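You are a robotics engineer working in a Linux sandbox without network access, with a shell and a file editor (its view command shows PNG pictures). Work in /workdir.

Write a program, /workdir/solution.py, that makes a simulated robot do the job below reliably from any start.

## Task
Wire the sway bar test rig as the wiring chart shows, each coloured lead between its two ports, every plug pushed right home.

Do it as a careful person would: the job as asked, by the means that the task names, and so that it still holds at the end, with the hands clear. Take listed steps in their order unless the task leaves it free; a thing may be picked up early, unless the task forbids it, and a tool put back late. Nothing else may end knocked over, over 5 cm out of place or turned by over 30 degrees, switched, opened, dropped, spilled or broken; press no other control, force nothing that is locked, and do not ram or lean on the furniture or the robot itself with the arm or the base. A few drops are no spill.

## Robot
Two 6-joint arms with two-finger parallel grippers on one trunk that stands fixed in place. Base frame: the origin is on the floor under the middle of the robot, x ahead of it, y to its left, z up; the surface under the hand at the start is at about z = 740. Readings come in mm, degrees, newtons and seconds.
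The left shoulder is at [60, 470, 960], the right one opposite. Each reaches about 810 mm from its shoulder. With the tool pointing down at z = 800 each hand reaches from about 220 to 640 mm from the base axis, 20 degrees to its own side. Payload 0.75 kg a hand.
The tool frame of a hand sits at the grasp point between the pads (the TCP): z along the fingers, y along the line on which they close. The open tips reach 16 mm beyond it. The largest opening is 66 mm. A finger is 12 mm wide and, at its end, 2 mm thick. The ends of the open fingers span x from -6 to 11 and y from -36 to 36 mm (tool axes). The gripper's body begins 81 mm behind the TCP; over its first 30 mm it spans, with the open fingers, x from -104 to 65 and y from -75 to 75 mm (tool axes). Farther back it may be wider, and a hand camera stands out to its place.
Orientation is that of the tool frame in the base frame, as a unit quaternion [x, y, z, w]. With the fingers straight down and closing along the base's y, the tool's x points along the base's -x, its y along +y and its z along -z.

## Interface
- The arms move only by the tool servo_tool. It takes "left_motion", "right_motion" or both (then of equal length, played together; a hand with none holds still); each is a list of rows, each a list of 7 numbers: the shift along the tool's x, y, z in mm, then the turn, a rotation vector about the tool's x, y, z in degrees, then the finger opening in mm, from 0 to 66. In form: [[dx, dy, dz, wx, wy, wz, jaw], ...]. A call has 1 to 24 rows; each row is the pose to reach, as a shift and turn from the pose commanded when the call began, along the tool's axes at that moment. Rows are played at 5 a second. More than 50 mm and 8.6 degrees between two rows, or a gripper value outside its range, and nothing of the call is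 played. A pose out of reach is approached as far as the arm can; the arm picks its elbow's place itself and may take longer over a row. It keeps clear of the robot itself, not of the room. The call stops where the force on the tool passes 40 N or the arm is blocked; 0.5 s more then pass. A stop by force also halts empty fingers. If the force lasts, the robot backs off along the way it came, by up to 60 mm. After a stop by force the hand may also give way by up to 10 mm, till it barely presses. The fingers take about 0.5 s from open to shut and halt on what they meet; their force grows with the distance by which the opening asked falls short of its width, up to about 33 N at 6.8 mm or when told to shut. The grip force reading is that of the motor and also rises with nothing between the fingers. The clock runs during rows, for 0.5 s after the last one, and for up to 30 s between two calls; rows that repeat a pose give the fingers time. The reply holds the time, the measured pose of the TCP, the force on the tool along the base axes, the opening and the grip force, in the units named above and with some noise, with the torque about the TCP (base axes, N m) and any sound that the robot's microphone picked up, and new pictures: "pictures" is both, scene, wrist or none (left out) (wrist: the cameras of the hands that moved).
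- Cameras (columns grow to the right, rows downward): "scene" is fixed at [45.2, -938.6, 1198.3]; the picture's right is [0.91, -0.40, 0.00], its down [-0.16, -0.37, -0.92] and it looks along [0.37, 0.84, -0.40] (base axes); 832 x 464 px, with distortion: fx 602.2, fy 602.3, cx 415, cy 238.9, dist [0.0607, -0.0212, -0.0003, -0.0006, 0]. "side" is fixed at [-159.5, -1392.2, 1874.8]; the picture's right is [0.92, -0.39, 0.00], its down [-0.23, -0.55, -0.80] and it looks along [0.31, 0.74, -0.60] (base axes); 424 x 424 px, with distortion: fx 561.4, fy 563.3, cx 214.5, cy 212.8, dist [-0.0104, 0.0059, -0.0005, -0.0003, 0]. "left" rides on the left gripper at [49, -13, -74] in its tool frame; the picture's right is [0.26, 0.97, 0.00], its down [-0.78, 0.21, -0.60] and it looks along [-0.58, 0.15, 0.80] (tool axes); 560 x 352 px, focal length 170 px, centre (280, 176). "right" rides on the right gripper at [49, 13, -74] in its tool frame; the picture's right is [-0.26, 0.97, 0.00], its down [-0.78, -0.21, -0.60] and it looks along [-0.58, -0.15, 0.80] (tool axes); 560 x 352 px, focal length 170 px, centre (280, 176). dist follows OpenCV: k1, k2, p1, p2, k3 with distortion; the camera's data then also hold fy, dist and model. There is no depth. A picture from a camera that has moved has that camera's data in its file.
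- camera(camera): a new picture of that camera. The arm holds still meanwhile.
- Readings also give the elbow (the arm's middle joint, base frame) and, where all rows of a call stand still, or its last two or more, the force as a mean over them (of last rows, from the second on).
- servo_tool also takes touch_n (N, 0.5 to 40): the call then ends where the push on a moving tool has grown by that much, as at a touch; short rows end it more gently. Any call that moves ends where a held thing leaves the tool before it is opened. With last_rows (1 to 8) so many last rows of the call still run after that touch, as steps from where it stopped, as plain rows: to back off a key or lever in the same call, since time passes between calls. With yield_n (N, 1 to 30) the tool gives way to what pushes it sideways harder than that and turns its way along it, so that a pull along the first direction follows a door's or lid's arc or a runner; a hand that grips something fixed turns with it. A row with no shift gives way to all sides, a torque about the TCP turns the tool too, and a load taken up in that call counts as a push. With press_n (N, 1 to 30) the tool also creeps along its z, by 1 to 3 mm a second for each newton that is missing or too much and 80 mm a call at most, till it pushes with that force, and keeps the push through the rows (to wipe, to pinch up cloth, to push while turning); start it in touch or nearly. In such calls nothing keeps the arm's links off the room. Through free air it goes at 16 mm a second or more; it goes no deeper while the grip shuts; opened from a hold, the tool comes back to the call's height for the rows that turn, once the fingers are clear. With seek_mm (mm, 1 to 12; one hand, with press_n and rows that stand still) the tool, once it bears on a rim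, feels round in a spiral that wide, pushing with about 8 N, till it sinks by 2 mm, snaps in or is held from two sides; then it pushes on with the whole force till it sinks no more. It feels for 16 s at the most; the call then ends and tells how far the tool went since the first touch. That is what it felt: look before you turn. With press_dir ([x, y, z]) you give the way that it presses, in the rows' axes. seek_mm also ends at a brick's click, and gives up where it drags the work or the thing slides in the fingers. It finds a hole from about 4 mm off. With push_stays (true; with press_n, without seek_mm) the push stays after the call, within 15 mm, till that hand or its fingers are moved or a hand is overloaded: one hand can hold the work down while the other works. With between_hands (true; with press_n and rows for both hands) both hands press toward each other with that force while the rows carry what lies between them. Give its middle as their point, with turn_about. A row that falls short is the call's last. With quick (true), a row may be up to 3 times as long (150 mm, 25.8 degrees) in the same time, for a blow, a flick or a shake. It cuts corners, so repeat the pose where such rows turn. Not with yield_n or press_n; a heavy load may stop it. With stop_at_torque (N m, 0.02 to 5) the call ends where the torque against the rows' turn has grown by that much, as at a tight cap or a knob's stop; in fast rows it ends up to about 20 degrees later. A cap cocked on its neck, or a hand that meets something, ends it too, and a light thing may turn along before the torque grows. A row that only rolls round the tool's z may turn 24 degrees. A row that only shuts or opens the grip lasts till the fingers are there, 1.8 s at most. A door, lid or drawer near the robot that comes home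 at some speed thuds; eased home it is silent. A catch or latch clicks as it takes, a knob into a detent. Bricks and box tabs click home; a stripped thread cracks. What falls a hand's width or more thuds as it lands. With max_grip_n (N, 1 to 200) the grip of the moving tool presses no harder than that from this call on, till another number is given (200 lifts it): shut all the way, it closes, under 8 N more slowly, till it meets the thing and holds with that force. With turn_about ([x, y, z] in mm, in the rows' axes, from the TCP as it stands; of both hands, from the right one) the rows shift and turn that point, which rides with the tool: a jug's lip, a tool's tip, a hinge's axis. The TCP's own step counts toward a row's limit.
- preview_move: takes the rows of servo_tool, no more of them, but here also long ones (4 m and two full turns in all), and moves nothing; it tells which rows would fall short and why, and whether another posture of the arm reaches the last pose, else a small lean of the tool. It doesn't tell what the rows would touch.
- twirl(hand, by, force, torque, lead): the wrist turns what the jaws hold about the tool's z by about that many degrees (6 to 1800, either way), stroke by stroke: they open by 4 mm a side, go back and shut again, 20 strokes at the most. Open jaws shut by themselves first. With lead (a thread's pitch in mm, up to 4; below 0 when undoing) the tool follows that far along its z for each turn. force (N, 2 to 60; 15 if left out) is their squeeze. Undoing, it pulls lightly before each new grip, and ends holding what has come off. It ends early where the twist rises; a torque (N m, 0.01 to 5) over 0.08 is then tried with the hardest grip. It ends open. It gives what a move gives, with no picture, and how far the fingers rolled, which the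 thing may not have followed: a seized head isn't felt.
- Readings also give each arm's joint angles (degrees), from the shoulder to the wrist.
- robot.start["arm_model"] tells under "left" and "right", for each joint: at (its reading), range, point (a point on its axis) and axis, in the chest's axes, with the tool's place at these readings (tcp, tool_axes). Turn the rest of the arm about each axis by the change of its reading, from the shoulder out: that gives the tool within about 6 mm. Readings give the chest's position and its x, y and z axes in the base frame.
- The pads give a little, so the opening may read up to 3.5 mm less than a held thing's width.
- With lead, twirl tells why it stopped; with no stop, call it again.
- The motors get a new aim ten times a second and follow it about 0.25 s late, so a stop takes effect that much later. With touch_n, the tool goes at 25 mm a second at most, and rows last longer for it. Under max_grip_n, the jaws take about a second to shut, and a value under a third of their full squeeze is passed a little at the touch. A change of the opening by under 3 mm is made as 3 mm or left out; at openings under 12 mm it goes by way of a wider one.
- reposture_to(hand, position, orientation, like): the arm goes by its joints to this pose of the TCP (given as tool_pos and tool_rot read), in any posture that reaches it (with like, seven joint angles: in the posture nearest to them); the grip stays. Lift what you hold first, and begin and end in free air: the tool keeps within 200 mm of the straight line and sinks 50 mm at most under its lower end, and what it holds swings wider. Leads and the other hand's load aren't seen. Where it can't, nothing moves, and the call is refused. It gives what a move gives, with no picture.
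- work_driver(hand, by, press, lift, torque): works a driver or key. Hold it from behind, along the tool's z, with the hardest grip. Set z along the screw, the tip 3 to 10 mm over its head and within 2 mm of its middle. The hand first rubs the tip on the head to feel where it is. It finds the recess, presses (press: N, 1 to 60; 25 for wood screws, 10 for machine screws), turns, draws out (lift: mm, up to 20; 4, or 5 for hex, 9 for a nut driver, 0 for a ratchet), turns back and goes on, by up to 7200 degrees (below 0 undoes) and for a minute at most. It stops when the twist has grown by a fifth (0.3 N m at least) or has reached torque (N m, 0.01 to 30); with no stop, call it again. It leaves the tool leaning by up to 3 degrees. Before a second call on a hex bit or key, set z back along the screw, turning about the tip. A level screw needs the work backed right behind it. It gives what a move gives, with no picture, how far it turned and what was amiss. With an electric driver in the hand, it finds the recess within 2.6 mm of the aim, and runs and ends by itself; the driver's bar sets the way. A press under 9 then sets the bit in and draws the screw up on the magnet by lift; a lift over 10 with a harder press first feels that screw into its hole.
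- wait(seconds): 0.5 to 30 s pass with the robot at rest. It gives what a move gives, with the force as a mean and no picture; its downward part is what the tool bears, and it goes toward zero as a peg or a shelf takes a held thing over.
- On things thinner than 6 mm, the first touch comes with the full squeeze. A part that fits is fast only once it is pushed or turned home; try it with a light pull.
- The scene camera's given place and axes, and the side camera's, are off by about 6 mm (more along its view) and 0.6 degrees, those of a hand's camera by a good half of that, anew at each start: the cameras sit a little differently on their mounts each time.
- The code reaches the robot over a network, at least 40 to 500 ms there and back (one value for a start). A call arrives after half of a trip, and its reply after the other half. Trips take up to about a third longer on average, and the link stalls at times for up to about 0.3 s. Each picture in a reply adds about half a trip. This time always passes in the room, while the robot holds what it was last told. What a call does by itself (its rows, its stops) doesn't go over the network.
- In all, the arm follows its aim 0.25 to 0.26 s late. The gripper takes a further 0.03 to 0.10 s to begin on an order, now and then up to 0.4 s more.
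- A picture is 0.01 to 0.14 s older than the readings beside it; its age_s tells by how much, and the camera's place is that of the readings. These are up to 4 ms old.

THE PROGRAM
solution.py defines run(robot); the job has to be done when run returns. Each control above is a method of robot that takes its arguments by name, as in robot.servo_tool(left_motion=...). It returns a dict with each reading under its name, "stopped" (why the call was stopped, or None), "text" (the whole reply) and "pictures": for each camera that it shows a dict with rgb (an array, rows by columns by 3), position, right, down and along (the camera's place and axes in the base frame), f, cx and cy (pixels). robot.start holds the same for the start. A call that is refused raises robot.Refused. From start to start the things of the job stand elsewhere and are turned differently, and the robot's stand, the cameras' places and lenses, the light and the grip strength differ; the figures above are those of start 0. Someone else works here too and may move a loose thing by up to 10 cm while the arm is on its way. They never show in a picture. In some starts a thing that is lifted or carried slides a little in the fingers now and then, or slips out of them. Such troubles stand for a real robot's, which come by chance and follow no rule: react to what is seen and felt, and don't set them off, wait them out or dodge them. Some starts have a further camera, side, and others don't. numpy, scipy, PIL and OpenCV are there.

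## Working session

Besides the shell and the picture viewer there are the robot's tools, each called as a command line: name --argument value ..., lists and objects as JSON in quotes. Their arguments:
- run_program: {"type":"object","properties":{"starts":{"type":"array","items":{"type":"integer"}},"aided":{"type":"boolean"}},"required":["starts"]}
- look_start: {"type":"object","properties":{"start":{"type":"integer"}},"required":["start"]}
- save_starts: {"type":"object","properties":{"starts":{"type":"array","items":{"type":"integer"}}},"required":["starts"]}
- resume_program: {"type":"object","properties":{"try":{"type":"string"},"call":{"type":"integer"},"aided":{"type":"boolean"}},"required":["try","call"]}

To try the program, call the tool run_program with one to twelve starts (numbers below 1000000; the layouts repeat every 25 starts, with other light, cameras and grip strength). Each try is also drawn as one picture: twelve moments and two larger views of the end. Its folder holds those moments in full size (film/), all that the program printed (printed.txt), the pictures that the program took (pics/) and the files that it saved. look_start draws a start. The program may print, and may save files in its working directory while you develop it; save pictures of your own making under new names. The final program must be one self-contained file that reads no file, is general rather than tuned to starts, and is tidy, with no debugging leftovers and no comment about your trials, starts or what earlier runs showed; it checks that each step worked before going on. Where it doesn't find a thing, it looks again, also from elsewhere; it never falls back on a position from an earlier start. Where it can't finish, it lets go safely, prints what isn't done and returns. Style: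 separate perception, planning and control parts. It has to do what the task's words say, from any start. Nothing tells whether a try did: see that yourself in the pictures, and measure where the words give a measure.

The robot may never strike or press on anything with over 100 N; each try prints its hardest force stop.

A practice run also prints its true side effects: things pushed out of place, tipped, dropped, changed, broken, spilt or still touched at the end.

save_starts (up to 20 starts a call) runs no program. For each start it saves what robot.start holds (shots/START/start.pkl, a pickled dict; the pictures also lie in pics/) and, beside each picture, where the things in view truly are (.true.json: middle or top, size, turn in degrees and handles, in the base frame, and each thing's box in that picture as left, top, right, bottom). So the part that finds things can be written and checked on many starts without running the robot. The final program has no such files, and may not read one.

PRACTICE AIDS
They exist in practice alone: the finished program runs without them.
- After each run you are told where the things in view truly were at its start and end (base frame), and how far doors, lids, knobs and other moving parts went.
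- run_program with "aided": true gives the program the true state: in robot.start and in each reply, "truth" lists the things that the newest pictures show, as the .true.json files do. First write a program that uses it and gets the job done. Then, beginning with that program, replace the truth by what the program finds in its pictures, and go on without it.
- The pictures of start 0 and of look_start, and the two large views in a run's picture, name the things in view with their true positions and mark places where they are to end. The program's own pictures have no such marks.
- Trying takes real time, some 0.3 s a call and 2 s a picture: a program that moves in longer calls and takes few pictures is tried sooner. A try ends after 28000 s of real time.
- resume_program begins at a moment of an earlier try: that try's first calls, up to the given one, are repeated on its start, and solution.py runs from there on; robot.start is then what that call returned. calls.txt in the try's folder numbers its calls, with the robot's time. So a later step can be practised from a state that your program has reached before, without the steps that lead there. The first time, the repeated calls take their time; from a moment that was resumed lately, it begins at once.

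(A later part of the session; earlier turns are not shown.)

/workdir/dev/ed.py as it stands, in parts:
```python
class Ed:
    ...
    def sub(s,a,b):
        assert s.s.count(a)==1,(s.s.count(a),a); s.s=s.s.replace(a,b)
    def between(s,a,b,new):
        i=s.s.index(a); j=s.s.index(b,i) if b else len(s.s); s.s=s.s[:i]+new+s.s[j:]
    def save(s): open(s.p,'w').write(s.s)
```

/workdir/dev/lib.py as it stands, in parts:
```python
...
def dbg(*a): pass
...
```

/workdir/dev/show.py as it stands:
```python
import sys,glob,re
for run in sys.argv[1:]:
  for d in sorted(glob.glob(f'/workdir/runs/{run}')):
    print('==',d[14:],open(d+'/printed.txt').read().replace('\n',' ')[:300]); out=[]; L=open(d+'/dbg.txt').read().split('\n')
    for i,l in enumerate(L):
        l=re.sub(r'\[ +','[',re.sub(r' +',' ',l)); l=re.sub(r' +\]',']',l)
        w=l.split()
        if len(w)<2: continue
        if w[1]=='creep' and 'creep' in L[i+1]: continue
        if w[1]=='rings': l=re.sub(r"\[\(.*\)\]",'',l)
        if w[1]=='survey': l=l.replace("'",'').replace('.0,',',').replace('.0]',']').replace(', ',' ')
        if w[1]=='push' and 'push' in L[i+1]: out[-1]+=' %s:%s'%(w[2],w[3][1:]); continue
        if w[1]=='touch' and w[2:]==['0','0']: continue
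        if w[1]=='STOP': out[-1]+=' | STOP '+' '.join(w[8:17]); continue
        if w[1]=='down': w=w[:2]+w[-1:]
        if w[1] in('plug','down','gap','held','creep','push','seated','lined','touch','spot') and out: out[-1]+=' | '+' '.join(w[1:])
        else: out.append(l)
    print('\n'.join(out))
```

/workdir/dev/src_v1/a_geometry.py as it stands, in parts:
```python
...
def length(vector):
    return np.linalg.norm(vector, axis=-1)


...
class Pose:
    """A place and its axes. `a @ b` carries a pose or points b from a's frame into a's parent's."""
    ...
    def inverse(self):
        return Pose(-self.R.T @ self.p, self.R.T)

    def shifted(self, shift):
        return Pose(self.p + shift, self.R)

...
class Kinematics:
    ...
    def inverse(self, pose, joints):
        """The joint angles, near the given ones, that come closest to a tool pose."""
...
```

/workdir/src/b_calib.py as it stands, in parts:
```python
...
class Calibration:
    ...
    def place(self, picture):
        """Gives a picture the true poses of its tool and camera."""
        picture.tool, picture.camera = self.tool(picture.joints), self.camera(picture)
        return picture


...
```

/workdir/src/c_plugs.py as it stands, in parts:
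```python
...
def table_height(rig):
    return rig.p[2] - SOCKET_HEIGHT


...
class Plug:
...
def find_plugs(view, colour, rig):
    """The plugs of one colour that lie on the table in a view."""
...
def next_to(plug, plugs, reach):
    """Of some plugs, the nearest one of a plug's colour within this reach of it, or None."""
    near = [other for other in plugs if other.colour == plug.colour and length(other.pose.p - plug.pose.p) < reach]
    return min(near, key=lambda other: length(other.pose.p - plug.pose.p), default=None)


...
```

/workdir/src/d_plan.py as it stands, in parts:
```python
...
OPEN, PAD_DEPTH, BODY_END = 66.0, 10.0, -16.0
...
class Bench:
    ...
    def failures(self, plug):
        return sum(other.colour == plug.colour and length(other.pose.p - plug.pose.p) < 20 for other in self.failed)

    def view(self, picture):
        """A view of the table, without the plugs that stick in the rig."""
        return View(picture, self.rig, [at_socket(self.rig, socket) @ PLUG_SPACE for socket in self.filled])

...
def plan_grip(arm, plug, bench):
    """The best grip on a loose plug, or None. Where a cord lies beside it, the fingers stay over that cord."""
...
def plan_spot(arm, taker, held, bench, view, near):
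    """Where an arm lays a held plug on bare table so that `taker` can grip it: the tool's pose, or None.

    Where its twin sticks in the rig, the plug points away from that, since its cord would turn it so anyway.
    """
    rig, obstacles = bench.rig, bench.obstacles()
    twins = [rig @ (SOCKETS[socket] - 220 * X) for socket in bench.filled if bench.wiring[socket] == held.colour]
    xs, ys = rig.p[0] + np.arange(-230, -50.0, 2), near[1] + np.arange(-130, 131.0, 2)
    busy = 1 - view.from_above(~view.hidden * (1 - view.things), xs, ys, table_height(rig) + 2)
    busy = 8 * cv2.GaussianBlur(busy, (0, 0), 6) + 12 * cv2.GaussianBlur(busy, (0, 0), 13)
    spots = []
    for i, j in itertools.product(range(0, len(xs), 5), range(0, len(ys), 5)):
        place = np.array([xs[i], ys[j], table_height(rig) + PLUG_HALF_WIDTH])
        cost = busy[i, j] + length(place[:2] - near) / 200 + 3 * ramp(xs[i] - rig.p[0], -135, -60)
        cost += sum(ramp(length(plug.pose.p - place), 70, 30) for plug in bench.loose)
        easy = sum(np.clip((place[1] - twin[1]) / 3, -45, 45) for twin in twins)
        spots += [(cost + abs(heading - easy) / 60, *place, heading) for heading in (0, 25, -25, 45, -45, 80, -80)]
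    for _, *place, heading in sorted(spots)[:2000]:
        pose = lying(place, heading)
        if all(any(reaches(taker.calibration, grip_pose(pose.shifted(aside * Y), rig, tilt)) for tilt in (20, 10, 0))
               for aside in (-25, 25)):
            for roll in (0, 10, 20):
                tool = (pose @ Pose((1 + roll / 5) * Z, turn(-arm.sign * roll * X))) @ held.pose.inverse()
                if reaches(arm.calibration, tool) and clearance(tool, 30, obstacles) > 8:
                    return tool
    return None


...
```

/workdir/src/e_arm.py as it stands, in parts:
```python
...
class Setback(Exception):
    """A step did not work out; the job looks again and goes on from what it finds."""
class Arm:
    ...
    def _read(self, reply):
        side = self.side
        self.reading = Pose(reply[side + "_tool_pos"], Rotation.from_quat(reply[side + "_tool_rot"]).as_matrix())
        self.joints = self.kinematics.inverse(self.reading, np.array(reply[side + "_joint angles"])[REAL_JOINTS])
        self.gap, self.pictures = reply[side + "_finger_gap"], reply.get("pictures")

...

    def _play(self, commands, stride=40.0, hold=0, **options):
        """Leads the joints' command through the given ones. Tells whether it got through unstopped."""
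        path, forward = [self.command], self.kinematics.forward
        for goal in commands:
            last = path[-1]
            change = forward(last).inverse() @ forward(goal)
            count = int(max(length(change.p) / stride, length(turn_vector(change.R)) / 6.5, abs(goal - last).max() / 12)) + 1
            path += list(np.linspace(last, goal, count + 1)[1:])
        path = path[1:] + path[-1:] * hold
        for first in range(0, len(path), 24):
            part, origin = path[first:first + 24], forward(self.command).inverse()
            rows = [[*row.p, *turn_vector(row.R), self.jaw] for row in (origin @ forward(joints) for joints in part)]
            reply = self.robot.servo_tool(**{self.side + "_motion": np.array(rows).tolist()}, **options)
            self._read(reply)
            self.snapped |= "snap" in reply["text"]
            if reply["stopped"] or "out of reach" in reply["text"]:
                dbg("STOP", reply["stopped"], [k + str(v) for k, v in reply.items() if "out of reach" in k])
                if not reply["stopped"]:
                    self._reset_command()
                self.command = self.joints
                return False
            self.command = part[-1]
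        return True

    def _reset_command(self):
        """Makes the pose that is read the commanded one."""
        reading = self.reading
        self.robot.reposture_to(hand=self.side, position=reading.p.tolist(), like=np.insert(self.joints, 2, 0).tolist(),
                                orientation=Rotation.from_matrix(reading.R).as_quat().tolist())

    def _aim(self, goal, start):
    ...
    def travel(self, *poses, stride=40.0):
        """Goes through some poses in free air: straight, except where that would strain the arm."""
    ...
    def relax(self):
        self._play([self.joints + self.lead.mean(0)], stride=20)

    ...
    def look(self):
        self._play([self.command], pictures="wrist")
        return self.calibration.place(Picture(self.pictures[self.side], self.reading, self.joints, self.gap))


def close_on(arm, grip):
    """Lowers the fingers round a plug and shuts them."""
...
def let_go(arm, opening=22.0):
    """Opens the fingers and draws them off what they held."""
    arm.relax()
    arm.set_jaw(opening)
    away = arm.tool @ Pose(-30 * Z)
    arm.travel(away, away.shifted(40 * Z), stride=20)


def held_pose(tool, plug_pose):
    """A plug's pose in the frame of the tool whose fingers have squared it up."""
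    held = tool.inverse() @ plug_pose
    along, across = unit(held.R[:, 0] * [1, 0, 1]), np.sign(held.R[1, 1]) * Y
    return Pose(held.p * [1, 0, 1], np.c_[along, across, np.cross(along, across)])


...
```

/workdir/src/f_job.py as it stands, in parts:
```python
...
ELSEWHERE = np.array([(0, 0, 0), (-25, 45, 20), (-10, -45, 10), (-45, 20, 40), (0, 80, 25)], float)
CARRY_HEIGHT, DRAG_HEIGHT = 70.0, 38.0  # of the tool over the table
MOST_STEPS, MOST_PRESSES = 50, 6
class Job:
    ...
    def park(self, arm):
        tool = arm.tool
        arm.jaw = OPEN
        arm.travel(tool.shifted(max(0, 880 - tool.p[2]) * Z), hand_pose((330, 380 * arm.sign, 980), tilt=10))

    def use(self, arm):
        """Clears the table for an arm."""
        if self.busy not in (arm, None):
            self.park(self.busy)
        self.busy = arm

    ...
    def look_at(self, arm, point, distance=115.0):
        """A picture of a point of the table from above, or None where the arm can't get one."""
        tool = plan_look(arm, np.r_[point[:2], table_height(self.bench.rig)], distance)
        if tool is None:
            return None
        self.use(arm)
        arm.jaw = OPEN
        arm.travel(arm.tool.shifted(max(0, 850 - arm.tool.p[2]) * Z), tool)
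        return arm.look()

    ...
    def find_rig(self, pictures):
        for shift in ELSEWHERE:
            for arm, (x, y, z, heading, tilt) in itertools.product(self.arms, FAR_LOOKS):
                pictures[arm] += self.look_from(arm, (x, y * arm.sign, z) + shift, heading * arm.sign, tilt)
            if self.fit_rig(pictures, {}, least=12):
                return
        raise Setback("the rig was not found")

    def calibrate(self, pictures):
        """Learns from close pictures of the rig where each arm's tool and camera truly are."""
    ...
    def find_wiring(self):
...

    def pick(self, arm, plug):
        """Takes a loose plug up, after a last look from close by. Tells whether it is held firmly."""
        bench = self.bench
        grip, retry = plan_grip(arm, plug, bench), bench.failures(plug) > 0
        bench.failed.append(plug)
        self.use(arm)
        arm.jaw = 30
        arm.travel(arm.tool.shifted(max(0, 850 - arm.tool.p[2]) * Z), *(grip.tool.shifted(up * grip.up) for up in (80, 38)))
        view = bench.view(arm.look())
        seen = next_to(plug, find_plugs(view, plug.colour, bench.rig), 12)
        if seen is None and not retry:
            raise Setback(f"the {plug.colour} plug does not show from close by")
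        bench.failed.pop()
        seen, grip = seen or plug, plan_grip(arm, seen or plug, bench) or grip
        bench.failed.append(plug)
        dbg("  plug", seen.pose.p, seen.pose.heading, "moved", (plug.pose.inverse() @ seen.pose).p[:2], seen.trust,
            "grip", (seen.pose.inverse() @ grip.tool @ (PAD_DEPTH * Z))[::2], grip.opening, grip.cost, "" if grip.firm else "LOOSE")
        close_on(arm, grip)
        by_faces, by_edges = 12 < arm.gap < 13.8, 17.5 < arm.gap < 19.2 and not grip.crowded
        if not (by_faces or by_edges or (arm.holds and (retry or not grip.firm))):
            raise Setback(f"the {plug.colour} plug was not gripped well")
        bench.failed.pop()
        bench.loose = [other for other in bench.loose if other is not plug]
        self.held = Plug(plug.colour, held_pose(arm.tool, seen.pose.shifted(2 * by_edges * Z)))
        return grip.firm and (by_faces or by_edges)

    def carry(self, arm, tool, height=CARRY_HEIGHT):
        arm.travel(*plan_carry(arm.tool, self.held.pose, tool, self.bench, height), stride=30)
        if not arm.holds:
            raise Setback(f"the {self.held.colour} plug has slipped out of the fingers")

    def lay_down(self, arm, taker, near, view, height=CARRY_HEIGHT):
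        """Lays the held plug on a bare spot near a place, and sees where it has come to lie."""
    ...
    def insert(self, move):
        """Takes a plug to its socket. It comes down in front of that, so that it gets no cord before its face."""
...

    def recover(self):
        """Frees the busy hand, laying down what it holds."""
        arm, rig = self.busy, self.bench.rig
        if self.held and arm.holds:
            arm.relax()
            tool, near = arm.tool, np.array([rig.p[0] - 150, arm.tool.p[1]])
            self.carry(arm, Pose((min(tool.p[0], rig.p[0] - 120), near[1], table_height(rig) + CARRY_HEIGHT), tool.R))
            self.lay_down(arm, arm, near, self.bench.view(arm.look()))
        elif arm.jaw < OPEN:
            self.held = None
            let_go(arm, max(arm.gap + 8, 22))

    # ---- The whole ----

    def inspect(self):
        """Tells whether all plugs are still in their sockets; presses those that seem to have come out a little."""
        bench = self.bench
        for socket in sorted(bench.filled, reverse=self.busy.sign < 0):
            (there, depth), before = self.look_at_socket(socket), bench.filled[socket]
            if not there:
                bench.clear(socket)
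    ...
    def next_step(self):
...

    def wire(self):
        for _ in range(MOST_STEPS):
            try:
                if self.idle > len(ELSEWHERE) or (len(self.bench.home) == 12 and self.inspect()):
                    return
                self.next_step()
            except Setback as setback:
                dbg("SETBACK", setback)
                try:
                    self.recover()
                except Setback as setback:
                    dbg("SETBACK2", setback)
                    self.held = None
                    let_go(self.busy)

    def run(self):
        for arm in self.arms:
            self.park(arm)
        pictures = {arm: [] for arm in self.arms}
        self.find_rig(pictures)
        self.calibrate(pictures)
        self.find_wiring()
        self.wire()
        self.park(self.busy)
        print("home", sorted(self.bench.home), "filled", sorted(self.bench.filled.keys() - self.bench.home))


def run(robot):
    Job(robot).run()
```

```bash
cd /workdir && cat src/a_geometry.py src/c_plugs.py src/dbg.py
```

```text
"""Wires the sway bar test rig as its chart shows.

The file has five parts: geometry, perception, planning, control, and the job that joins them.
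Lengths are in mm, angles in degrees and forces in N; places are in the base frame unless noted.
"""
import itertools
from collections import Counter
from dataclasses import dataclass, field

import cv2
import numpy as np
from scipy import ndimage
from scipy.optimize import least_squares
from scipy.spatial.transform import Rotation

# ======================================================================================
# Geometry
# ======================================================================================

X, Y, Z = np.eye(3)
SIDES = {"left": 1, "right": -1}
REAL_JOINTS = [0, 1, 3, 4, 5, 6]


def turn(vector):
    """The rotation matrix of a rotation vector."""
    return cv2.Rodrigues(np.radians(np.asarray(vector, float)))[0]


def turn_vector(matrix):
    """The rotation vector of a rotation matrix."""
    return Rotation.from_matrix(matrix).as_rotvec(degrees=True)


def length(vector):
    return np.linalg.norm(vector, axis=-1)


def unit(vector):
    return vector / np.maximum(length(vector), 1e-9)[..., None]


def box_corners(xs, ys, zs):
    return np.array(list(itertools.product(xs, ys, zs)), float)


class Pose:
    """A place and its axes. `a @ b` carries a pose or points b from a's frame into a's parent's."""

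    def __init__(self, p=(0, 0, 0), R=np.eye(3)):
        self.p, self.R = np.array(p, float), R

    def __matmul__(self, other):
        if isinstance(other, Pose):
            return Pose(self.R @ other.p + self.p, self.R @ other.R)
        return np.asarray(other, float) @ self.R.T + self.p

    def inverse(self):
        return Pose(-self.R.T @ self.p, self.R.T)

    def shifted(self, shift):
        return Pose(self.p + shift, self.R)

    def toward(self, other, share):
        """The pose that lies this share of the way to another."""
        return Pose(self.p + share * (other.p - self.p), self.R @ turn(share * turn_vector(self.R.T @ other.R)))

    @property
    def heading(self):
        return np.degrees(np.arctan2(self.R[1, 0], self.R[0, 0]))

    @property
    def pitch(self):
        return np.degrees(np.arcsin(np.clip(self.R[2, 0], -1, 1)))


def lying(place, heading, pitch=0.0):
    """The pose whose x axis has this heading and rises by this pitch."""
    return Pose(place, turn(heading * Z) @ turn(-pitch * Y))


def hand_pose(place, heading=0.0, tilt=20.0, roll=0.0):
    """A tool pose with the fingers down, their tips tilted forward and rolled about the heading."""
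    return Pose(place, turn(heading * Z) @ turn(roll * X) @ turn(-tilt * Y) @ np.diag([-1.0, 1.0, -1.0]))


class Kinematics:
    """One arm's chain of joints."""

    def __init__(self, model, chest):
        self.points = chest @ np.array(model["point"])[REAL_JOINTS]
        self.axes = unit(np.array(model["axis"])[REAL_JOINTS] @ chest.R.T)
        self.rest = np.array(model["at"])[REAL_JOINTS]
        self.limits = np.array(model["range"])[REAL_JOINTS]
        self.tool = chest @ Pose(model["tcp"], Rotation.from_matrix(np.transpose(model["tool_axes"])).as_matrix())

    def _chain(self, joints):
        moved, axes, points = Pose(), [], []
        for axis, point, angle in zip(self.axes, self.points, joints - self.rest):
            axes.append(moved.R @ axis)
            points.append(moved @ point)
            R = turn(axis * angle)
            moved = moved @ Pose(point - R @ point, R)
        return moved @ self.tool, np.array(axes), np.array(points)

    def forward(self, joints):
        return self._chain(joints)[0]

    def inverse(self, pose, joints):
        """The joint angles, near the given ones, that come closest to a tool pose."""
        joints = np.array(joints, float)
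        for _ in range(40):
            tool, axes, points = self._chain(joints)
            error = np.r_[pose.p - tool.p, 3 * turn_vector(pose.R @ tool.R.T)]
            if abs(error).max() < 0.01:
                break
            jacobian = np.c_[np.radians(np.cross(axes, tool.p - points)), 3 * axes].T
            change = np.linalg.solve(jacobian.T @ jacobian + 0.01 * np.eye(6), jacobian.T @ error)
            joints += change * min(1, 15 / max(abs(change).max(), 1e-9))
        return joints

    def torques(self, joints, force, place):
        """The joint torques (N m) with which the tool exerts a force at a place."""
        _, axes, points = self._chain(joints)
        return np.cross(axes, place - points) @ force / 1000


# ======================================================================================
# Perception: leads and plugs
# ======================================================================================

GREYS = {"white", "black"}
COLOURS = ("red", "yellow", "green", "blue", "white", "black")


def rod(start, start_radius, end, end_radius):
    """The corners of a round piece along x."""
    angles = np.radians(np.arange(0, 360, 30))
    return np.array([[x, radius * np.cos(a), radius * np.sin(a)]
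                     for x, radius in ((start, start_radius), (end, end_radius)) for a in angles])


# A plug's frame lies half way between the end of its boot and the tip of its pin, with x along the pin.
PLUG_HALF_WIDTH, PIN_TIP, PIN_LENGTH = 7.0, 28.0, 16.0
PLUG_BODY = np.concatenate([box_corners((-16, 12), (-5.3, 5.3), (-5.3, 5.3)),
                            box_corners((-14.5, 10.5), (-6.8, 6.8), (-5.3, 5.3)),
                            box_corners((-14.5, 10.5), (-5.3, 5.3), (-6.8, 6.8))])
PLUG_BOOT, PLUG_CORD, PLUG_PIN = rod(-28, 2.7, -16, 4.5), rod(-38, 2, -28, 2), rod(12, 2, 27.5, 2)
PLUG_SPACE = box_corners((-34, 28), (-11, 11), (-10, 11))
AROUND_X, AROUND_Y = np.mgrid[-42:17.0, -24:25.0]
SHADE_SHIFT = 1.3 * X  # the shade at a plug's near end makes its colour show so much too far back


def ramp(value, none, full):
    return np.clip((value - none) / (full - none), 0, 1)


def table_height(rig):
    return rig.p[2] - SOCKET_HEIGHT


def at_socket(rig, socket, depth=PIN_LENGTH, roll=0.0):
    """The pose of a plug whose pin is so deep in a socket."""
    return rig @ Pose(SOCKETS[socket] + (depth - PIN_TIP) * X, turn(roll * X))


def on_bench(points, rig):
    """Whether places lie on the part of the table where leads can be."""
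    x, y, _ = np.moveaxis(rig.inverse() @ points, -1, 0)
    return (x > -290) & (x < 110) & (abs(y) < 540)


def behind_rig(points, eye, rig):
    """Whether the rig's boxes hide some places from an eye."""
    points, eye = rig.inverse() @ points, rig.inverse() @ eye
    shares = (RIG_BOUNDS - eye) / (points - eye + 1e-9)[..., None, :]
    enter, leave = shares.min(-2).max(-1), shares.max(-2).min(-1)
    return (enter < leave) & (leave > 0) & (enter < 1)


class View:
    """A picture sorted by colour. `shares` tells for each lead's colour how much of each pixel has it."""

    def __init__(self, picture, rig, solids=()):
        self.picture = picture
        height, width = picture.rgb.shape[:2]
        pixels = np.mgrid[:height, :width][::-1].reshape(2, -1).T
        ground = picture.on_plane(pixels, table_height(rig) * Z, Z).reshape(height, width, 3)
        ahead = (ground - picture.camera.p) @ picture.camera.R[:, 2] > 0
        self.hidden = picture.covered_by([*picture.fingers(), *solids], 1)
        self.hidden |= ~(ahead & on_bench(ground, rig)) | behind_rig(ground, picture.camera.p, rig)
        self.shares, self.tinted = self._sort(cv2.GaussianBlur(picture.rgb, (0, 0), 0.7), ~self.hidden)
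        self.things = np.minimum(sum(self.shares.values()), 1)

    @staticmethod
    def _sort(rgb, shown):
        """Hues are judged against the wood, which cancels the camera's cast and the shadows."""
        hues = rgb[shown] / (rgb[shown][:, 1:2] + 1e-3)
        logs = np.log(rgb / np.median(hues, axis=0) + 4)
        redder, bluer, light = logs[..., 0] - logs[..., 1], logs[..., 2] - logs[..., 1], np.log(rgb.mean(2) + 4)
        wood = shown & (np.hypot(redder, bluer) < 0.07) & (light > np.median(light[shown]) - 0.8)
        weight = wood.astype(np.float32) + 1e-4
        wood_light = np.where(wood, light, np.median(light[shown]))
        light -= cv2.GaussianBlur(wood_light * weight, (0, 0), 11) / cv2.GaussianBlur(weight, (0, 0), 11)
        shares = {"red": ramp(redder, 0.15, 0.6),
                  "yellow": ramp(-bluer, 0.15, 0.55) * ramp(abs(redder), 0.35, 0.25),
                  "green": ramp(-redder - 0.5 * bluer, 0.22, 0.6) * ramp(-redder, 0.25, 0.35) * ramp(bluer, 0.35, 0.2),
                  "blue": ramp(bluer, 0.3, 0.6) * ramp(-redder, 0.15, 0.25)}
        plain = 1 - cv2.dilate(np.max(list(shares.values()), axis=0), np.ones((5, 5), np.uint8))
        grey = ramp(0.8 * bluer - 0.45 * redder, 0.04, 0.16)
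        shares["white"] = plain * grey * ramp(light, -0.3, -0.1)
        shares["black"] = plain * np.maximum(grey * ramp(light, -0.15, -0.35), ramp(light, -0.6, -1.0))
        return {colour: np.float32(share * shown) for colour, share in shares.items()}, np.float32(1 - plain)

    def telling(self, colour):
        """How far each pixel can tell whether a thing of this colour lies there, since nothing else covers it."""
        covered = np.maximum(self.things - self.shares[colour], self.tinted * (colour in GREYS))
        return np.float32(~self.hidden * (1 - covered.clip(0, 1)))

    def shows_well(self, pose):
        """Whether a plug at this pose would show whole, and steeply from above."""
        pixels, offset = self.picture.project(pose @ PLUG_BODY), self.picture.camera.p - pose.p
        in_view = length(offset) < 1.4 * offset[2] and self.picture.shows(pixels, 10).all()
        return in_view and self.picture.sample(np.float32(self.hidden), pixels[None]).max() == 0

    def from_above(self, image, xs, ys, height):
        """An image of this view, laid on a level grid; 0 outside of it."""
        grid = np.dstack([*np.meshgrid(xs, ys, indexing="ij"), np.full((len(xs), len(ys)), height)])
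        return self.picture.sample(np.float32(image), self.picture.project(grid))


class Outline:
    """Compares a plug's outline, at poses near a given one, with the pixels of its colour in a view."""

    def __init__(self, view, colour, pose, reach=38.0):
        self.picture = view.picture
        region = self.picture.covered_by([pose @ box_corners((-reach, reach), (-reach / 2, reach / 2), (-12, 12))])
        rows, columns = np.nonzero(region)
        self.scale = self.picture.focal / length(pose.p - self.picture.camera.p)
        self.pixels = np.c_[columns, rows].astype(np.float32)
        self.share, self.weight = view.shares[colour][region], view.telling(colour)[region]

    def distance(self, pose, parts=(PLUG_BODY, PLUG_BOOT, PLUG_CORD)):
        """How many pixels each pixel lies outside the outline."""
        distances = []
        for part in parts:
            corners = cv2.convexHull(self.picture.project(pose @ part).astype(np.float32))[:, 0]
            normals = unit(np.roll(corners, -1, axis=0) - corners)[:, ::-1] * np.float32([1, -1])
            distances.append((normals @ self.pixels.T - (corners * normals).sum(1)[:, None]).max(0))
        return np.min(distances, axis=0)

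    def misfit(self, pose, bleed=0.0):
        """`bleed` is by how many pixels the colour spreads beyond the plug."""
        return self.weight * (ramp(self.distance(pose).astype(float) - bleed, 1.2, -1.2) - self.share)

    def judge(self, pose):
        """The area (mm2) of the body that shows, and the match: about 1 for a true plug, 0 for none."""
        distance = self.distance(pose) / self.scale
        body = self.weight * (self.distance(pose, [PLUG_BODY]) < -0.5)
        boot = self.weight * (self.distance(pose, [PLUG_BOOT, PLUG_CORD]) < -0.5) * (body == 0)
        rim = self.weight * (distance > 1.5) * (distance < 5)
        body_share, boot_share, rim_share = (part @ self.share / (part.sum() + 3) for part in (body, boot, rim))
        return body.sum() / self.scale ** 2, 0.75 * body_share + 0.25 * boot_share - rim_share


def fit_plug(outlines, pose, spread):
    """Refines a plug's pose. `spread` tells how far it may be off: shifts along and turns about its axes."""
    spread = np.array(spread, float)
    free = np.flatnonzero(spread)

    def moved(values):
        change = np.zeros(6)
        change[free] = values[:-1] - 100
        return pose @ Pose(change[:3], turn(change[3:]))

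    def misfit(values):
        misfits = [outline.misfit(moved(values), values[-1] - 100) for outline in outlines]
        return np.concatenate(misfits + [(values - 100) / np.r_[spread[free], 1]])

    return moved(least_squares(misfit, np.full(len(free) + 1, 100.0), diff_step=1e-3, max_nfev=12, xtol=1e-4).x)


@dataclass
class Plug:
    colour: str
    pose: Pose
    match: float = 1.0
    area: float = 0.0
    clutter: np.ndarray = None

    @property
    def trust(self):
        return self.match * min(self.area / 350, 1) ** 0.5


def clutter_around(view, colour, pose):
    """How much of other things shows on a plug and beside it, at AROUND_X by AROUND_Y in its frame."""
    own = view.picture.covered_by([pose @ part for part in (PLUG_BODY, PLUG_BOOT, PLUG_CORD, PLUG_PIN)], 3)
    others = np.where(own, sum(share for name, share in view.shares.items()
                               if name != colour and {name, colour} != GREYS), view.things)
    heights = np.where(abs(AROUND_Y) <= PLUG_HALF_WIDTH, PLUG_HALF_WIDTH, -4.0)
    return view.picture.sample(np.float32(others), view.picture.project(pose @ np.dstack([AROUND_X, AROUND_Y, heights])))


def find_plugs(view, colour, rig):
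    """The plugs of one colour that lie on the table in a view."""
    camera, height = view.picture.camera.p, table_height(rig) + PLUG_HALF_WIDTH
    reach = 1.6 * (camera[2] - height)
    xs, ys = (np.arange(middle - reach, middle + reach) for middle in camera[:2])
    disc = cv2.getStructuringElement(cv2.MORPH_ELLIPSE, (11, 11)).astype(np.float32)
    thick, telling = (cv2.filter2D(view.from_above(image, xs, ys, height), -1, disc / disc.sum())
                      for image in (view.shares[colour], view.telling(colour)))
    middles = cv2.GaussianBlur(thick, (0, 0), 4) * (thick > 0.62 * np.maximum(telling, 0.6))
    found = []
    for i, j in np.argwhere((middles == ndimage.maximum_filter(middles, 13)) & (middles > 0)):
        middle = np.array([xs[i], ys[j], height])
        if length(middle - camera) > 2 * (camera[2] - height):
            continue
        guesses = [lying(middle, heading) @ Pose(on * X) for heading in range(0, 360, 15) for on in (2, -7, 11)]
        around = Outline(view, colour, guesses[0], reach=60)
        guess = min(guesses, key=lambda pose: length(around.misfit(pose)))
        for start in (guess, guess @ Pose(-4 * X, turn(180 * Z))):
            pose = fit_plug([Outline(view, colour, start)], start, (10, 10, 0, 0, 0, 30))
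            area, match = Outline(view, colour, pose).judge(pose)
            if match > 0.6 and area > 100:
                found.append(Plug(colour, pose @ Pose(SHADE_SHIFT), match, area, clutter_around(view, colour, pose)))
    return distinct(found)


def distinct(plugs):
    """The plugs, best first, without those that lie where a better one does."""
    kept = []
    for plug in sorted(plugs, key=lambda plug: -plug.trust):
        if all(length(plug.pose.p - other.pose.p) > 13 for other in kept):
            kept.append(plug)
    return kept


def next_to(plug, plugs, reach):
    """Of some plugs, the nearest one of a plug's colour within this reach of it, or None."""
    near = [other for other in plugs if other.colour == plug.colour and length(other.pose.p - plug.pose.p) < reach]
    return min(near, key=lambda other: length(other.pose.p - plug.pose.p), default=None)


def seated_depth(view, colour, rig, socket):
    """How deep the pin of a plug of this colour sticks in a socket, or None where that doesn't show well."""
    outline = Outline(view, colour, at_socket(rig, socket, PIN_LENGTH / 2))
    pose = min((at_socket(rig, socket, depth) for depth in range(0, 22, 2)), key=lambda p: length(outline.misfit(p)))
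    pose = fit_plug([outline], pose, (5, 0.3, 0, 0, 0, 0.5))
    depth, (area, match) = (rig.inverse() @ pose @ (PIN_TIP * X + SHADE_SHIFT))[0], outline.judge(pose)
    dbg("  seated", socket, colour, depth, match, area)
    return depth if match > 0.7 and area > 150 else None


def is_bare(picture, rig, socket):
    """Whether a socket's ring shows whole, with no plug in it."""
    rings = find_rings(picture, rig, SOCKET_Y[socket], reach=(24, 24))
    return any(named == socket for named, _ in name_rings_by_place(picture, rings, rig, tolerance=6))




# ---- dev only
import pickle as _pickle, time as _time, traceback as _tb
np.set_printoptions(suppress=True, precision=1, linewidth=250, legacy='1.25')
_LINES = []
def dbg(*a):
    f = lambda v: '%.2f' % v if isinstance(v, (float, np.floating)) else str(v)
    _LINES.append('%d ' % (len(SPY.log) - 1) + ' '.join(map(f, a)))
def dbg_cal(job):
    _pickle.dump((job.bench.rig.p, job.bench.rig.heading, {a.side: a.calibration.values for a in job.arms}), open('cal.pkl', 'wb'))
class _Spy:
    def __init__(s, robot): s.r = robot; s.start = robot.start; s.Refused = robot.Refused; s.log = [('start', {}, s.strip(robot.start))]
    def strip(s, rep): return dict(rep, pictures={k: {a: b for a, b in v.items() if a != 'rgb'} for k, v in (rep.get('pictures') or {}).items()})
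    def __getattr__(s, name):
        def f(**kw):
            rep = getattr(s.r, name)(**kw); s.log.append((name, kw, s.strip(rep))); return rep
        return f
_run = run
def run(robot):
    spy = _Spy(robot); globals()['SPY'] = spy; t = _time.time()
    try: _run(spy)
    except Exception: _LINES.append(_tb.format_exc()); print('CRASH', _tb.format_exc()[-200:])
    finally:
        open('dbg.txt', 'w').write('\n'.join(_LINES) + '\n')
        _pickle.dump(spy.log, open('log.pkl', 'wb')); print('calls', len(spy.log), 'clock', spy.log[-1][2].get('clock'), 'real', round(_time.time() - t), 'setbacks', sum('SETBACK' in l for l in _LINES))
```

```bash
cd /workdir && cat dev/t4.py dev/ed.py dev/brief.py dev/pics.py; ls runs; nproc
```

```text
from lib import *
import time
class A: pass
for run in sys.argv[1:] or ['014_start%d'%i for i in (0,2,4,7,9,11)]:
    P,rig,cal,log=loadrun(run); arms=[]
    for s in SIDES:
        a=A(); a.side=s; a.sign=SIDES[s]; a.calibration=cal[s]; arms.append(a)
    b=Bench(rig,'red yellow red white black green yellow black white blue green blue'.split())
    for p in P[21:31]: b.update(b.view(p))
    print(run,len(b.loose)); busy=arms[0]; out=[]; t=time.time()
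    for k in range(20):
        m=plan_move(arms,b,busy) if b.loose else None
        if not m: break
        busy=m.arm; b.loose=[p for p in b.loose if p is not m.plug]
        out.append('%s %s%s>%s %.1f'%(m.arm.side[0],m.plug.colour,m.plug.pose.p[:2].round().astype(int).tolist(),m.socket,m.cost))
        if m.taker:
            near=np.array([rig.p[0]-150,m.plug.pose.p[1] if m.taker is m.arm else 0]); p=min(P[21:31],key=lambda p:length(p.tool.p[:2]-near))
            tool=plan_spot(m.arm,m.taker,Plug(m.plug.colour,USUAL_HOLD),b,b.view(p),near); q=tool@USUAL_HOLD; out.append('spot %s %d'%(q.p[:2].round(),q.heading))
            b.loose.append(Plug(m.plug.colour,lying(q.p,q.heading),1,400,0*AROUND_X))
        else: b.filled[m.socket]=16
    print(' | '.join(out).replace(', ',','),round(time.time()-t))
class Ed:
    def __init__(s,name): s.p='/workdir/src/'+name; s.s=open(s.p).read()
    def sub(s,a,b):
        assert s.s.count(a)==1,(s.s.count(a),a); s.s=s.s.replace(a,b)
    def between(s,a,b,new):
        i=s.s.index(a); j=s.s.index(b,i) if b else len(s.s); s.s=s.s[:i]+new+s.s[j:]
    def save(s): open(s.p,'w').write(s.s)
import sys,subprocess,re
out=subprocess.run(['python3','/workdir/dev/show.py']+sys.argv[1:],capture_output=True,text=True).stdout.split('\n')
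last=None; n=0
for l in out:
    w=l.split()
    if len(w)<2: continue
    if w[1]=='rings': continue
    l=re.sub(r'\| lined \[[^\]]*\] ','',l); l=re.sub(r'\| creep \S+ \[[^\]]*\]','|',l); l=re.sub(r'(plug \[[^\]]*) 7\d\d\.?\d?\]',r'\1]',l); l=l.replace(' None','').replace(' moved',' mv')
    if w[1]=='MOVE' and 'SNAP' in l and 'touch' not in l and 'STOP' not in l and l.count('seated')==1:
        m=re.search(r'push (\d+) \[(\S+)',l); s=re.search(r'seated (.*)',l); l=' '.join(w[:1]+[w[2][0]]+w[3:7])+' ok %sN d%s seen %s'%(m[1],m[2],' '.join(s[1].split()[2:]))
    if w[1]=='survey' and last=='survey': n+=1; continue
    if n: print('   (+%d surveys)'%n); n=0
    last=w[1]; print(l[:520])
if n: print('   (+%d surveys)'%n)
from lib import *
# usage: pics.py out cols scale run:call,call ... (last picture at or before each call)
ims=[]
for a in sys.argv[3:]:
    run,calls=a.split(':'); P,rig,cal,log=loadrun(run)
    for c in map(int,calls.split(',')):
        p=[p for p in P if p.call<=c][-1]; im=bgr(p)[::-1,::-1][20:310,90:470]; im=cv2.resize(im,None,fx=float(sys.argv[2]),fy=float(sys.argv[2]),interpolation=cv2.INTER_CUBIC)
        cv2.putText(im,'%s #%d'%(run[4:],p.call),(4,16),0,.55,(255,0,255),2); ims.append(im)
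mont(ims,'/workdir/pics/a.png',int(sys.argv[1]),1,rot=False)
002_start0
003_start0
003_start1
003_start2
004_start1
005_start1
006_start1
007_start1
008_start1
009_start1
010_start3
011_start0
011_start10
011_start11
011_start2
011_start4
011_start5
011_start6
011_start7
011_start8
011_start9
012_start0
012_start4
012_start7
012_start9
013_start0
013_start4
013_start9
014_start0
014_start11
014_start2
014_start4
014_start7
014_start9
2
```

```bash
cd /workdir/dev && cat > /tmp/e1.py <<'EOF'
import sys; sys.path.insert(0,'/workdir/dev')
from ed import Ed
e=Ed('d_plan.py')
e.sub("length(place[:2] - near) / 200 + 3 * ramp","length(place[:2] - near) / (200 if taker is arm else 70) + 3 * ramp")
e.save()
e=Ed('e_arm.py')
e.sub('''            reply = self.robot.servo_tool(**{self.side + "_motion": np.array(rows).tolist()}, **options)
            self._read(reply)
''','''            reply = self._call(self.robot.servo_tool, **{self.side + "_motion": np.array(rows).tolist()}, **options)
''')
e.sub('''    def _play(self, commands''','''    def _call(self, control, **arguments):
        try:
            reply = control(**arguments)
        except self.robot.Refused as refusal:
            raise Setback(f"a move was refused ({refusal})") from refusal
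        self._read(reply)
        return reply

    def _play(self, commands''')
e.sub('''        reading = self.reading
        self.robot.reposture_to(hand=self.side, position=reading.p.tolist(), like=np.insert(self.joints, 2, 0).tolist(),
                                orientation=Rotation.from_matrix(reading.R).as_quat().tolist())
''','''        self._call(self.robot.reposture_to, hand=self.side, like=np.insert(self.joints, 2, 0).tolist(),
                   position=self.reading.p.tolist(), orientation=Rotation.from_matrix(self.reading.R).as_quat().tolist())
''')
e.save()
e=Ed('f_job.py')
e.between('    def pick(self','    def carry(self','''    def pick(self, arm, plug):
        """Takes a loose plug up. Tells whether it is held firmly."""
        try:
            self.held, firm = self.grip_plug(arm, plug)
        except Setback:
            self.bench.failed.append(plug)
            raise
        self.bench.loose = [other for other in self.bench.loose if other is not plug]
        return firm

    def grip_plug(self, arm, plug):
        """Shuts the fingers on a plug after a last look from close by. Gives the held plug and whether it is firm."""
        bench = self.bench
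        grip, retry = plan_grip(arm, plug, bench), bench.failures(plug) > 0
        self.use(arm)
        arm.jaw = 30
        arm.travel(arm.raised(), grip.tool.shifted(80 * grip.up), grip.tool.shifted(38 * grip.up))
        seen = next_to(plug, find_plugs(bench.view(arm.look()), plug.colour, bench.rig), 12)
        if seen is None and not retry:
            raise Setback(f"the {plug.colour} plug does not show from close by")
        seen = seen or plug
        grip = plan_grip(arm, seen, bench) or grip
        dbg("  plug", seen.pose.p, seen.pose.heading, "moved", (plug.pose.inverse() @ seen.pose).p[:2], seen.trust,
            "grip", (seen.pose.inverse() @ grip.tool @ (PAD_DEPTH * Z))[::2], grip.opening, grip.cost, "" if grip.firm else "LOOSE")
        close_on(arm, grip)
        by_faces, by_edges = 12 < arm.gap < 13.8, 17.5 < arm.gap < 19.2 and not grip.crowded
        if not (by_faces or by_edges or (arm.holds and (retry or not grip.firm))):
            raise Setback(f"the {plug.colour} plug was not gripped well")
        held = Plug(plug.colour, held_pose(arm.tool, seen.pose.shifted(2 * by_edges * Z)))
        return held, grip.firm and (by_faces or by_edges)

''')
e.s=e.s.replace('arm.tool.shifted(max(0, 850 - arm.tool.p[2]) * Z)','arm.raised()')
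e.sub('''        tool = arm.tool
        arm.jaw = OPEN
        arm.travel(tool.shifted(max(0, 880 - tool.p[2]) * Z), hand_pose''','''        arm.jaw = OPEN
        arm.travel(arm.raised(880), hand_pose''')
e.between('    def recover(self','    # ---- The whole','''    def put_back(self, arm):
        """Lays the held plug down somewhere near the hand."""
        rig = self.bench.rig
        arm.relax()
        tool, near = arm.tool, np.array([rig.p[0] - 150, arm.tool.p[1]])
        self.carry(arm, Pose((min(tool.p[0], rig.p[0] - 120), near[1], table_height(rig) + CARRY_HEIGHT), tool.R))
        self.lay_down(arm, arm, near, self.bench.view(arm.look()))

    def recover(self):
        """Frees the busy hand: it lays down what it holds, and failing that lets go where it is."""
        arm = self.busy
        if self.held and arm.holds:
            with suppress(Setback):
                self.put_back(arm)
        self.held = None
        if arm.jaw < OPEN:
            with suppress(Setback):
                let_go(arm, min(max(arm.gap + 8, 22), OPEN))

''')
e.between('    def wire(self',None,'''    def wire(self):
        for _ in range(MOST_STEPS):
            try:
                if self.idle > len(ELSEWHERE) or (len(self.bench.home) == 12 and self.inspect()):
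                    return
                self.next_step()
            except Setback as setback:
                dbg("SETBACK", setback)
                self.recover()

    def prepare(self):
        """Finds the rig, calibrates the arms and reads the chart, as far as that is still to do."""
        for arm in self.arms:
            self.park(arm)
        pictures = {arm: [] for arm in self.arms}
        self.find_rig(pictures)
        self.calibrate(pictures)
        self.find_wiring()

    def clear_hands(self):
        for arm in self.arms:
            for _ in range(3):
                with suppress(Setback):
                    self.park(arm)
                    break

    def report(self):
        bench = self.bench
        for socket in sorted(set(range(12)) - bench.home):
            state = "is not pushed right home in" if socket in bench.filled else "is missing from"
            print(f"Not done: the {bench.wiring[socket]} plug {state} port {socket + 1} from the left.")
        if len(bench.home) == 12:
            print("All six leads are wired as the chart shows, and all twelve plugs have snapped home.")

    def run(self):
        try:
            self.prepare()
        except Setback as setback:
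            print(f"Not done: no lead is wired, since {setback}.")
        else:
            self.wire()
            self.report()
        self.clear_hands()


def run(robot):
    Job(robot).run()
''')
e.sub('''        """Finds the rig, calibrates the arms and reads the chart, as far as that is still to do."""
''','')
e.save()
e=Ed('e_arm.py')
e.sub('''    @property
    def holds(self):
        return self.jaw == 0 and self.gap > 2
''','''    @property
    def holds(self):
        return self.jaw == 0 and self.gap > 2

    def raised(self, height=850.0):
        """The tool's pose, lifted to this height if it is lower."""
        tool = self.tool
        return tool.shifted(max(0, height - tool.p[2]) * Z)
''')
e.save()
e=Ed('a_geometry.py')
e.sub("from dataclasses","from contextlib import suppress\nfrom dataclasses")
e.save()
EOF
python3 /tmp/e1.py && cd /workdir && ./build.sh && cd dev && timeout 550 python3 t4.py 014_start0 014_start9
```

```text
014_start0 12
l yellow[456,197]>1 0.6 | r black[461,-165]>7 0.8 | r green[500,-329]>10 0.7 | r blue[517,-431]>11 0.7 | l red[438,42]>0 1.1 | l red[415,93]>2 0.1 | l white[406,-27]>3 0.9 | r white[428,-76]>8 1.7 | r black[490,-116]>4 0.6 | r green[481,-276]>5 0.3 | r blue[543,-481]>9 0.4 | l yellow[450,252]>None 2.8 | spot [372.  40.] 0 | r yellow[372,40]>6 0.2 3
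014_start9 12
r blue[453,-415]>11 0.9 | r green[446,-336]>10 0.8 | l red[502,80]>2 1.2 | l yellow[459,186]>1 1.8 | r black[496,-156]>None 0.5 | spot [ 375. -116.] 0 | r black[494,-211]>7 0.9 | l red[478,30]>0 5.0 | l white[502,-30]>3 1.0 | r white[485,-84]>8 1.7 | r black[375,-116]>4 0.2 | r green[420,-286]>5 0.3 | r blue[456,-471]>9 0.3 | l yellow[423,167]>None 2.9 | spot [385. -20.] -45 | r yellow[385,-20]>6 0.2 3
```

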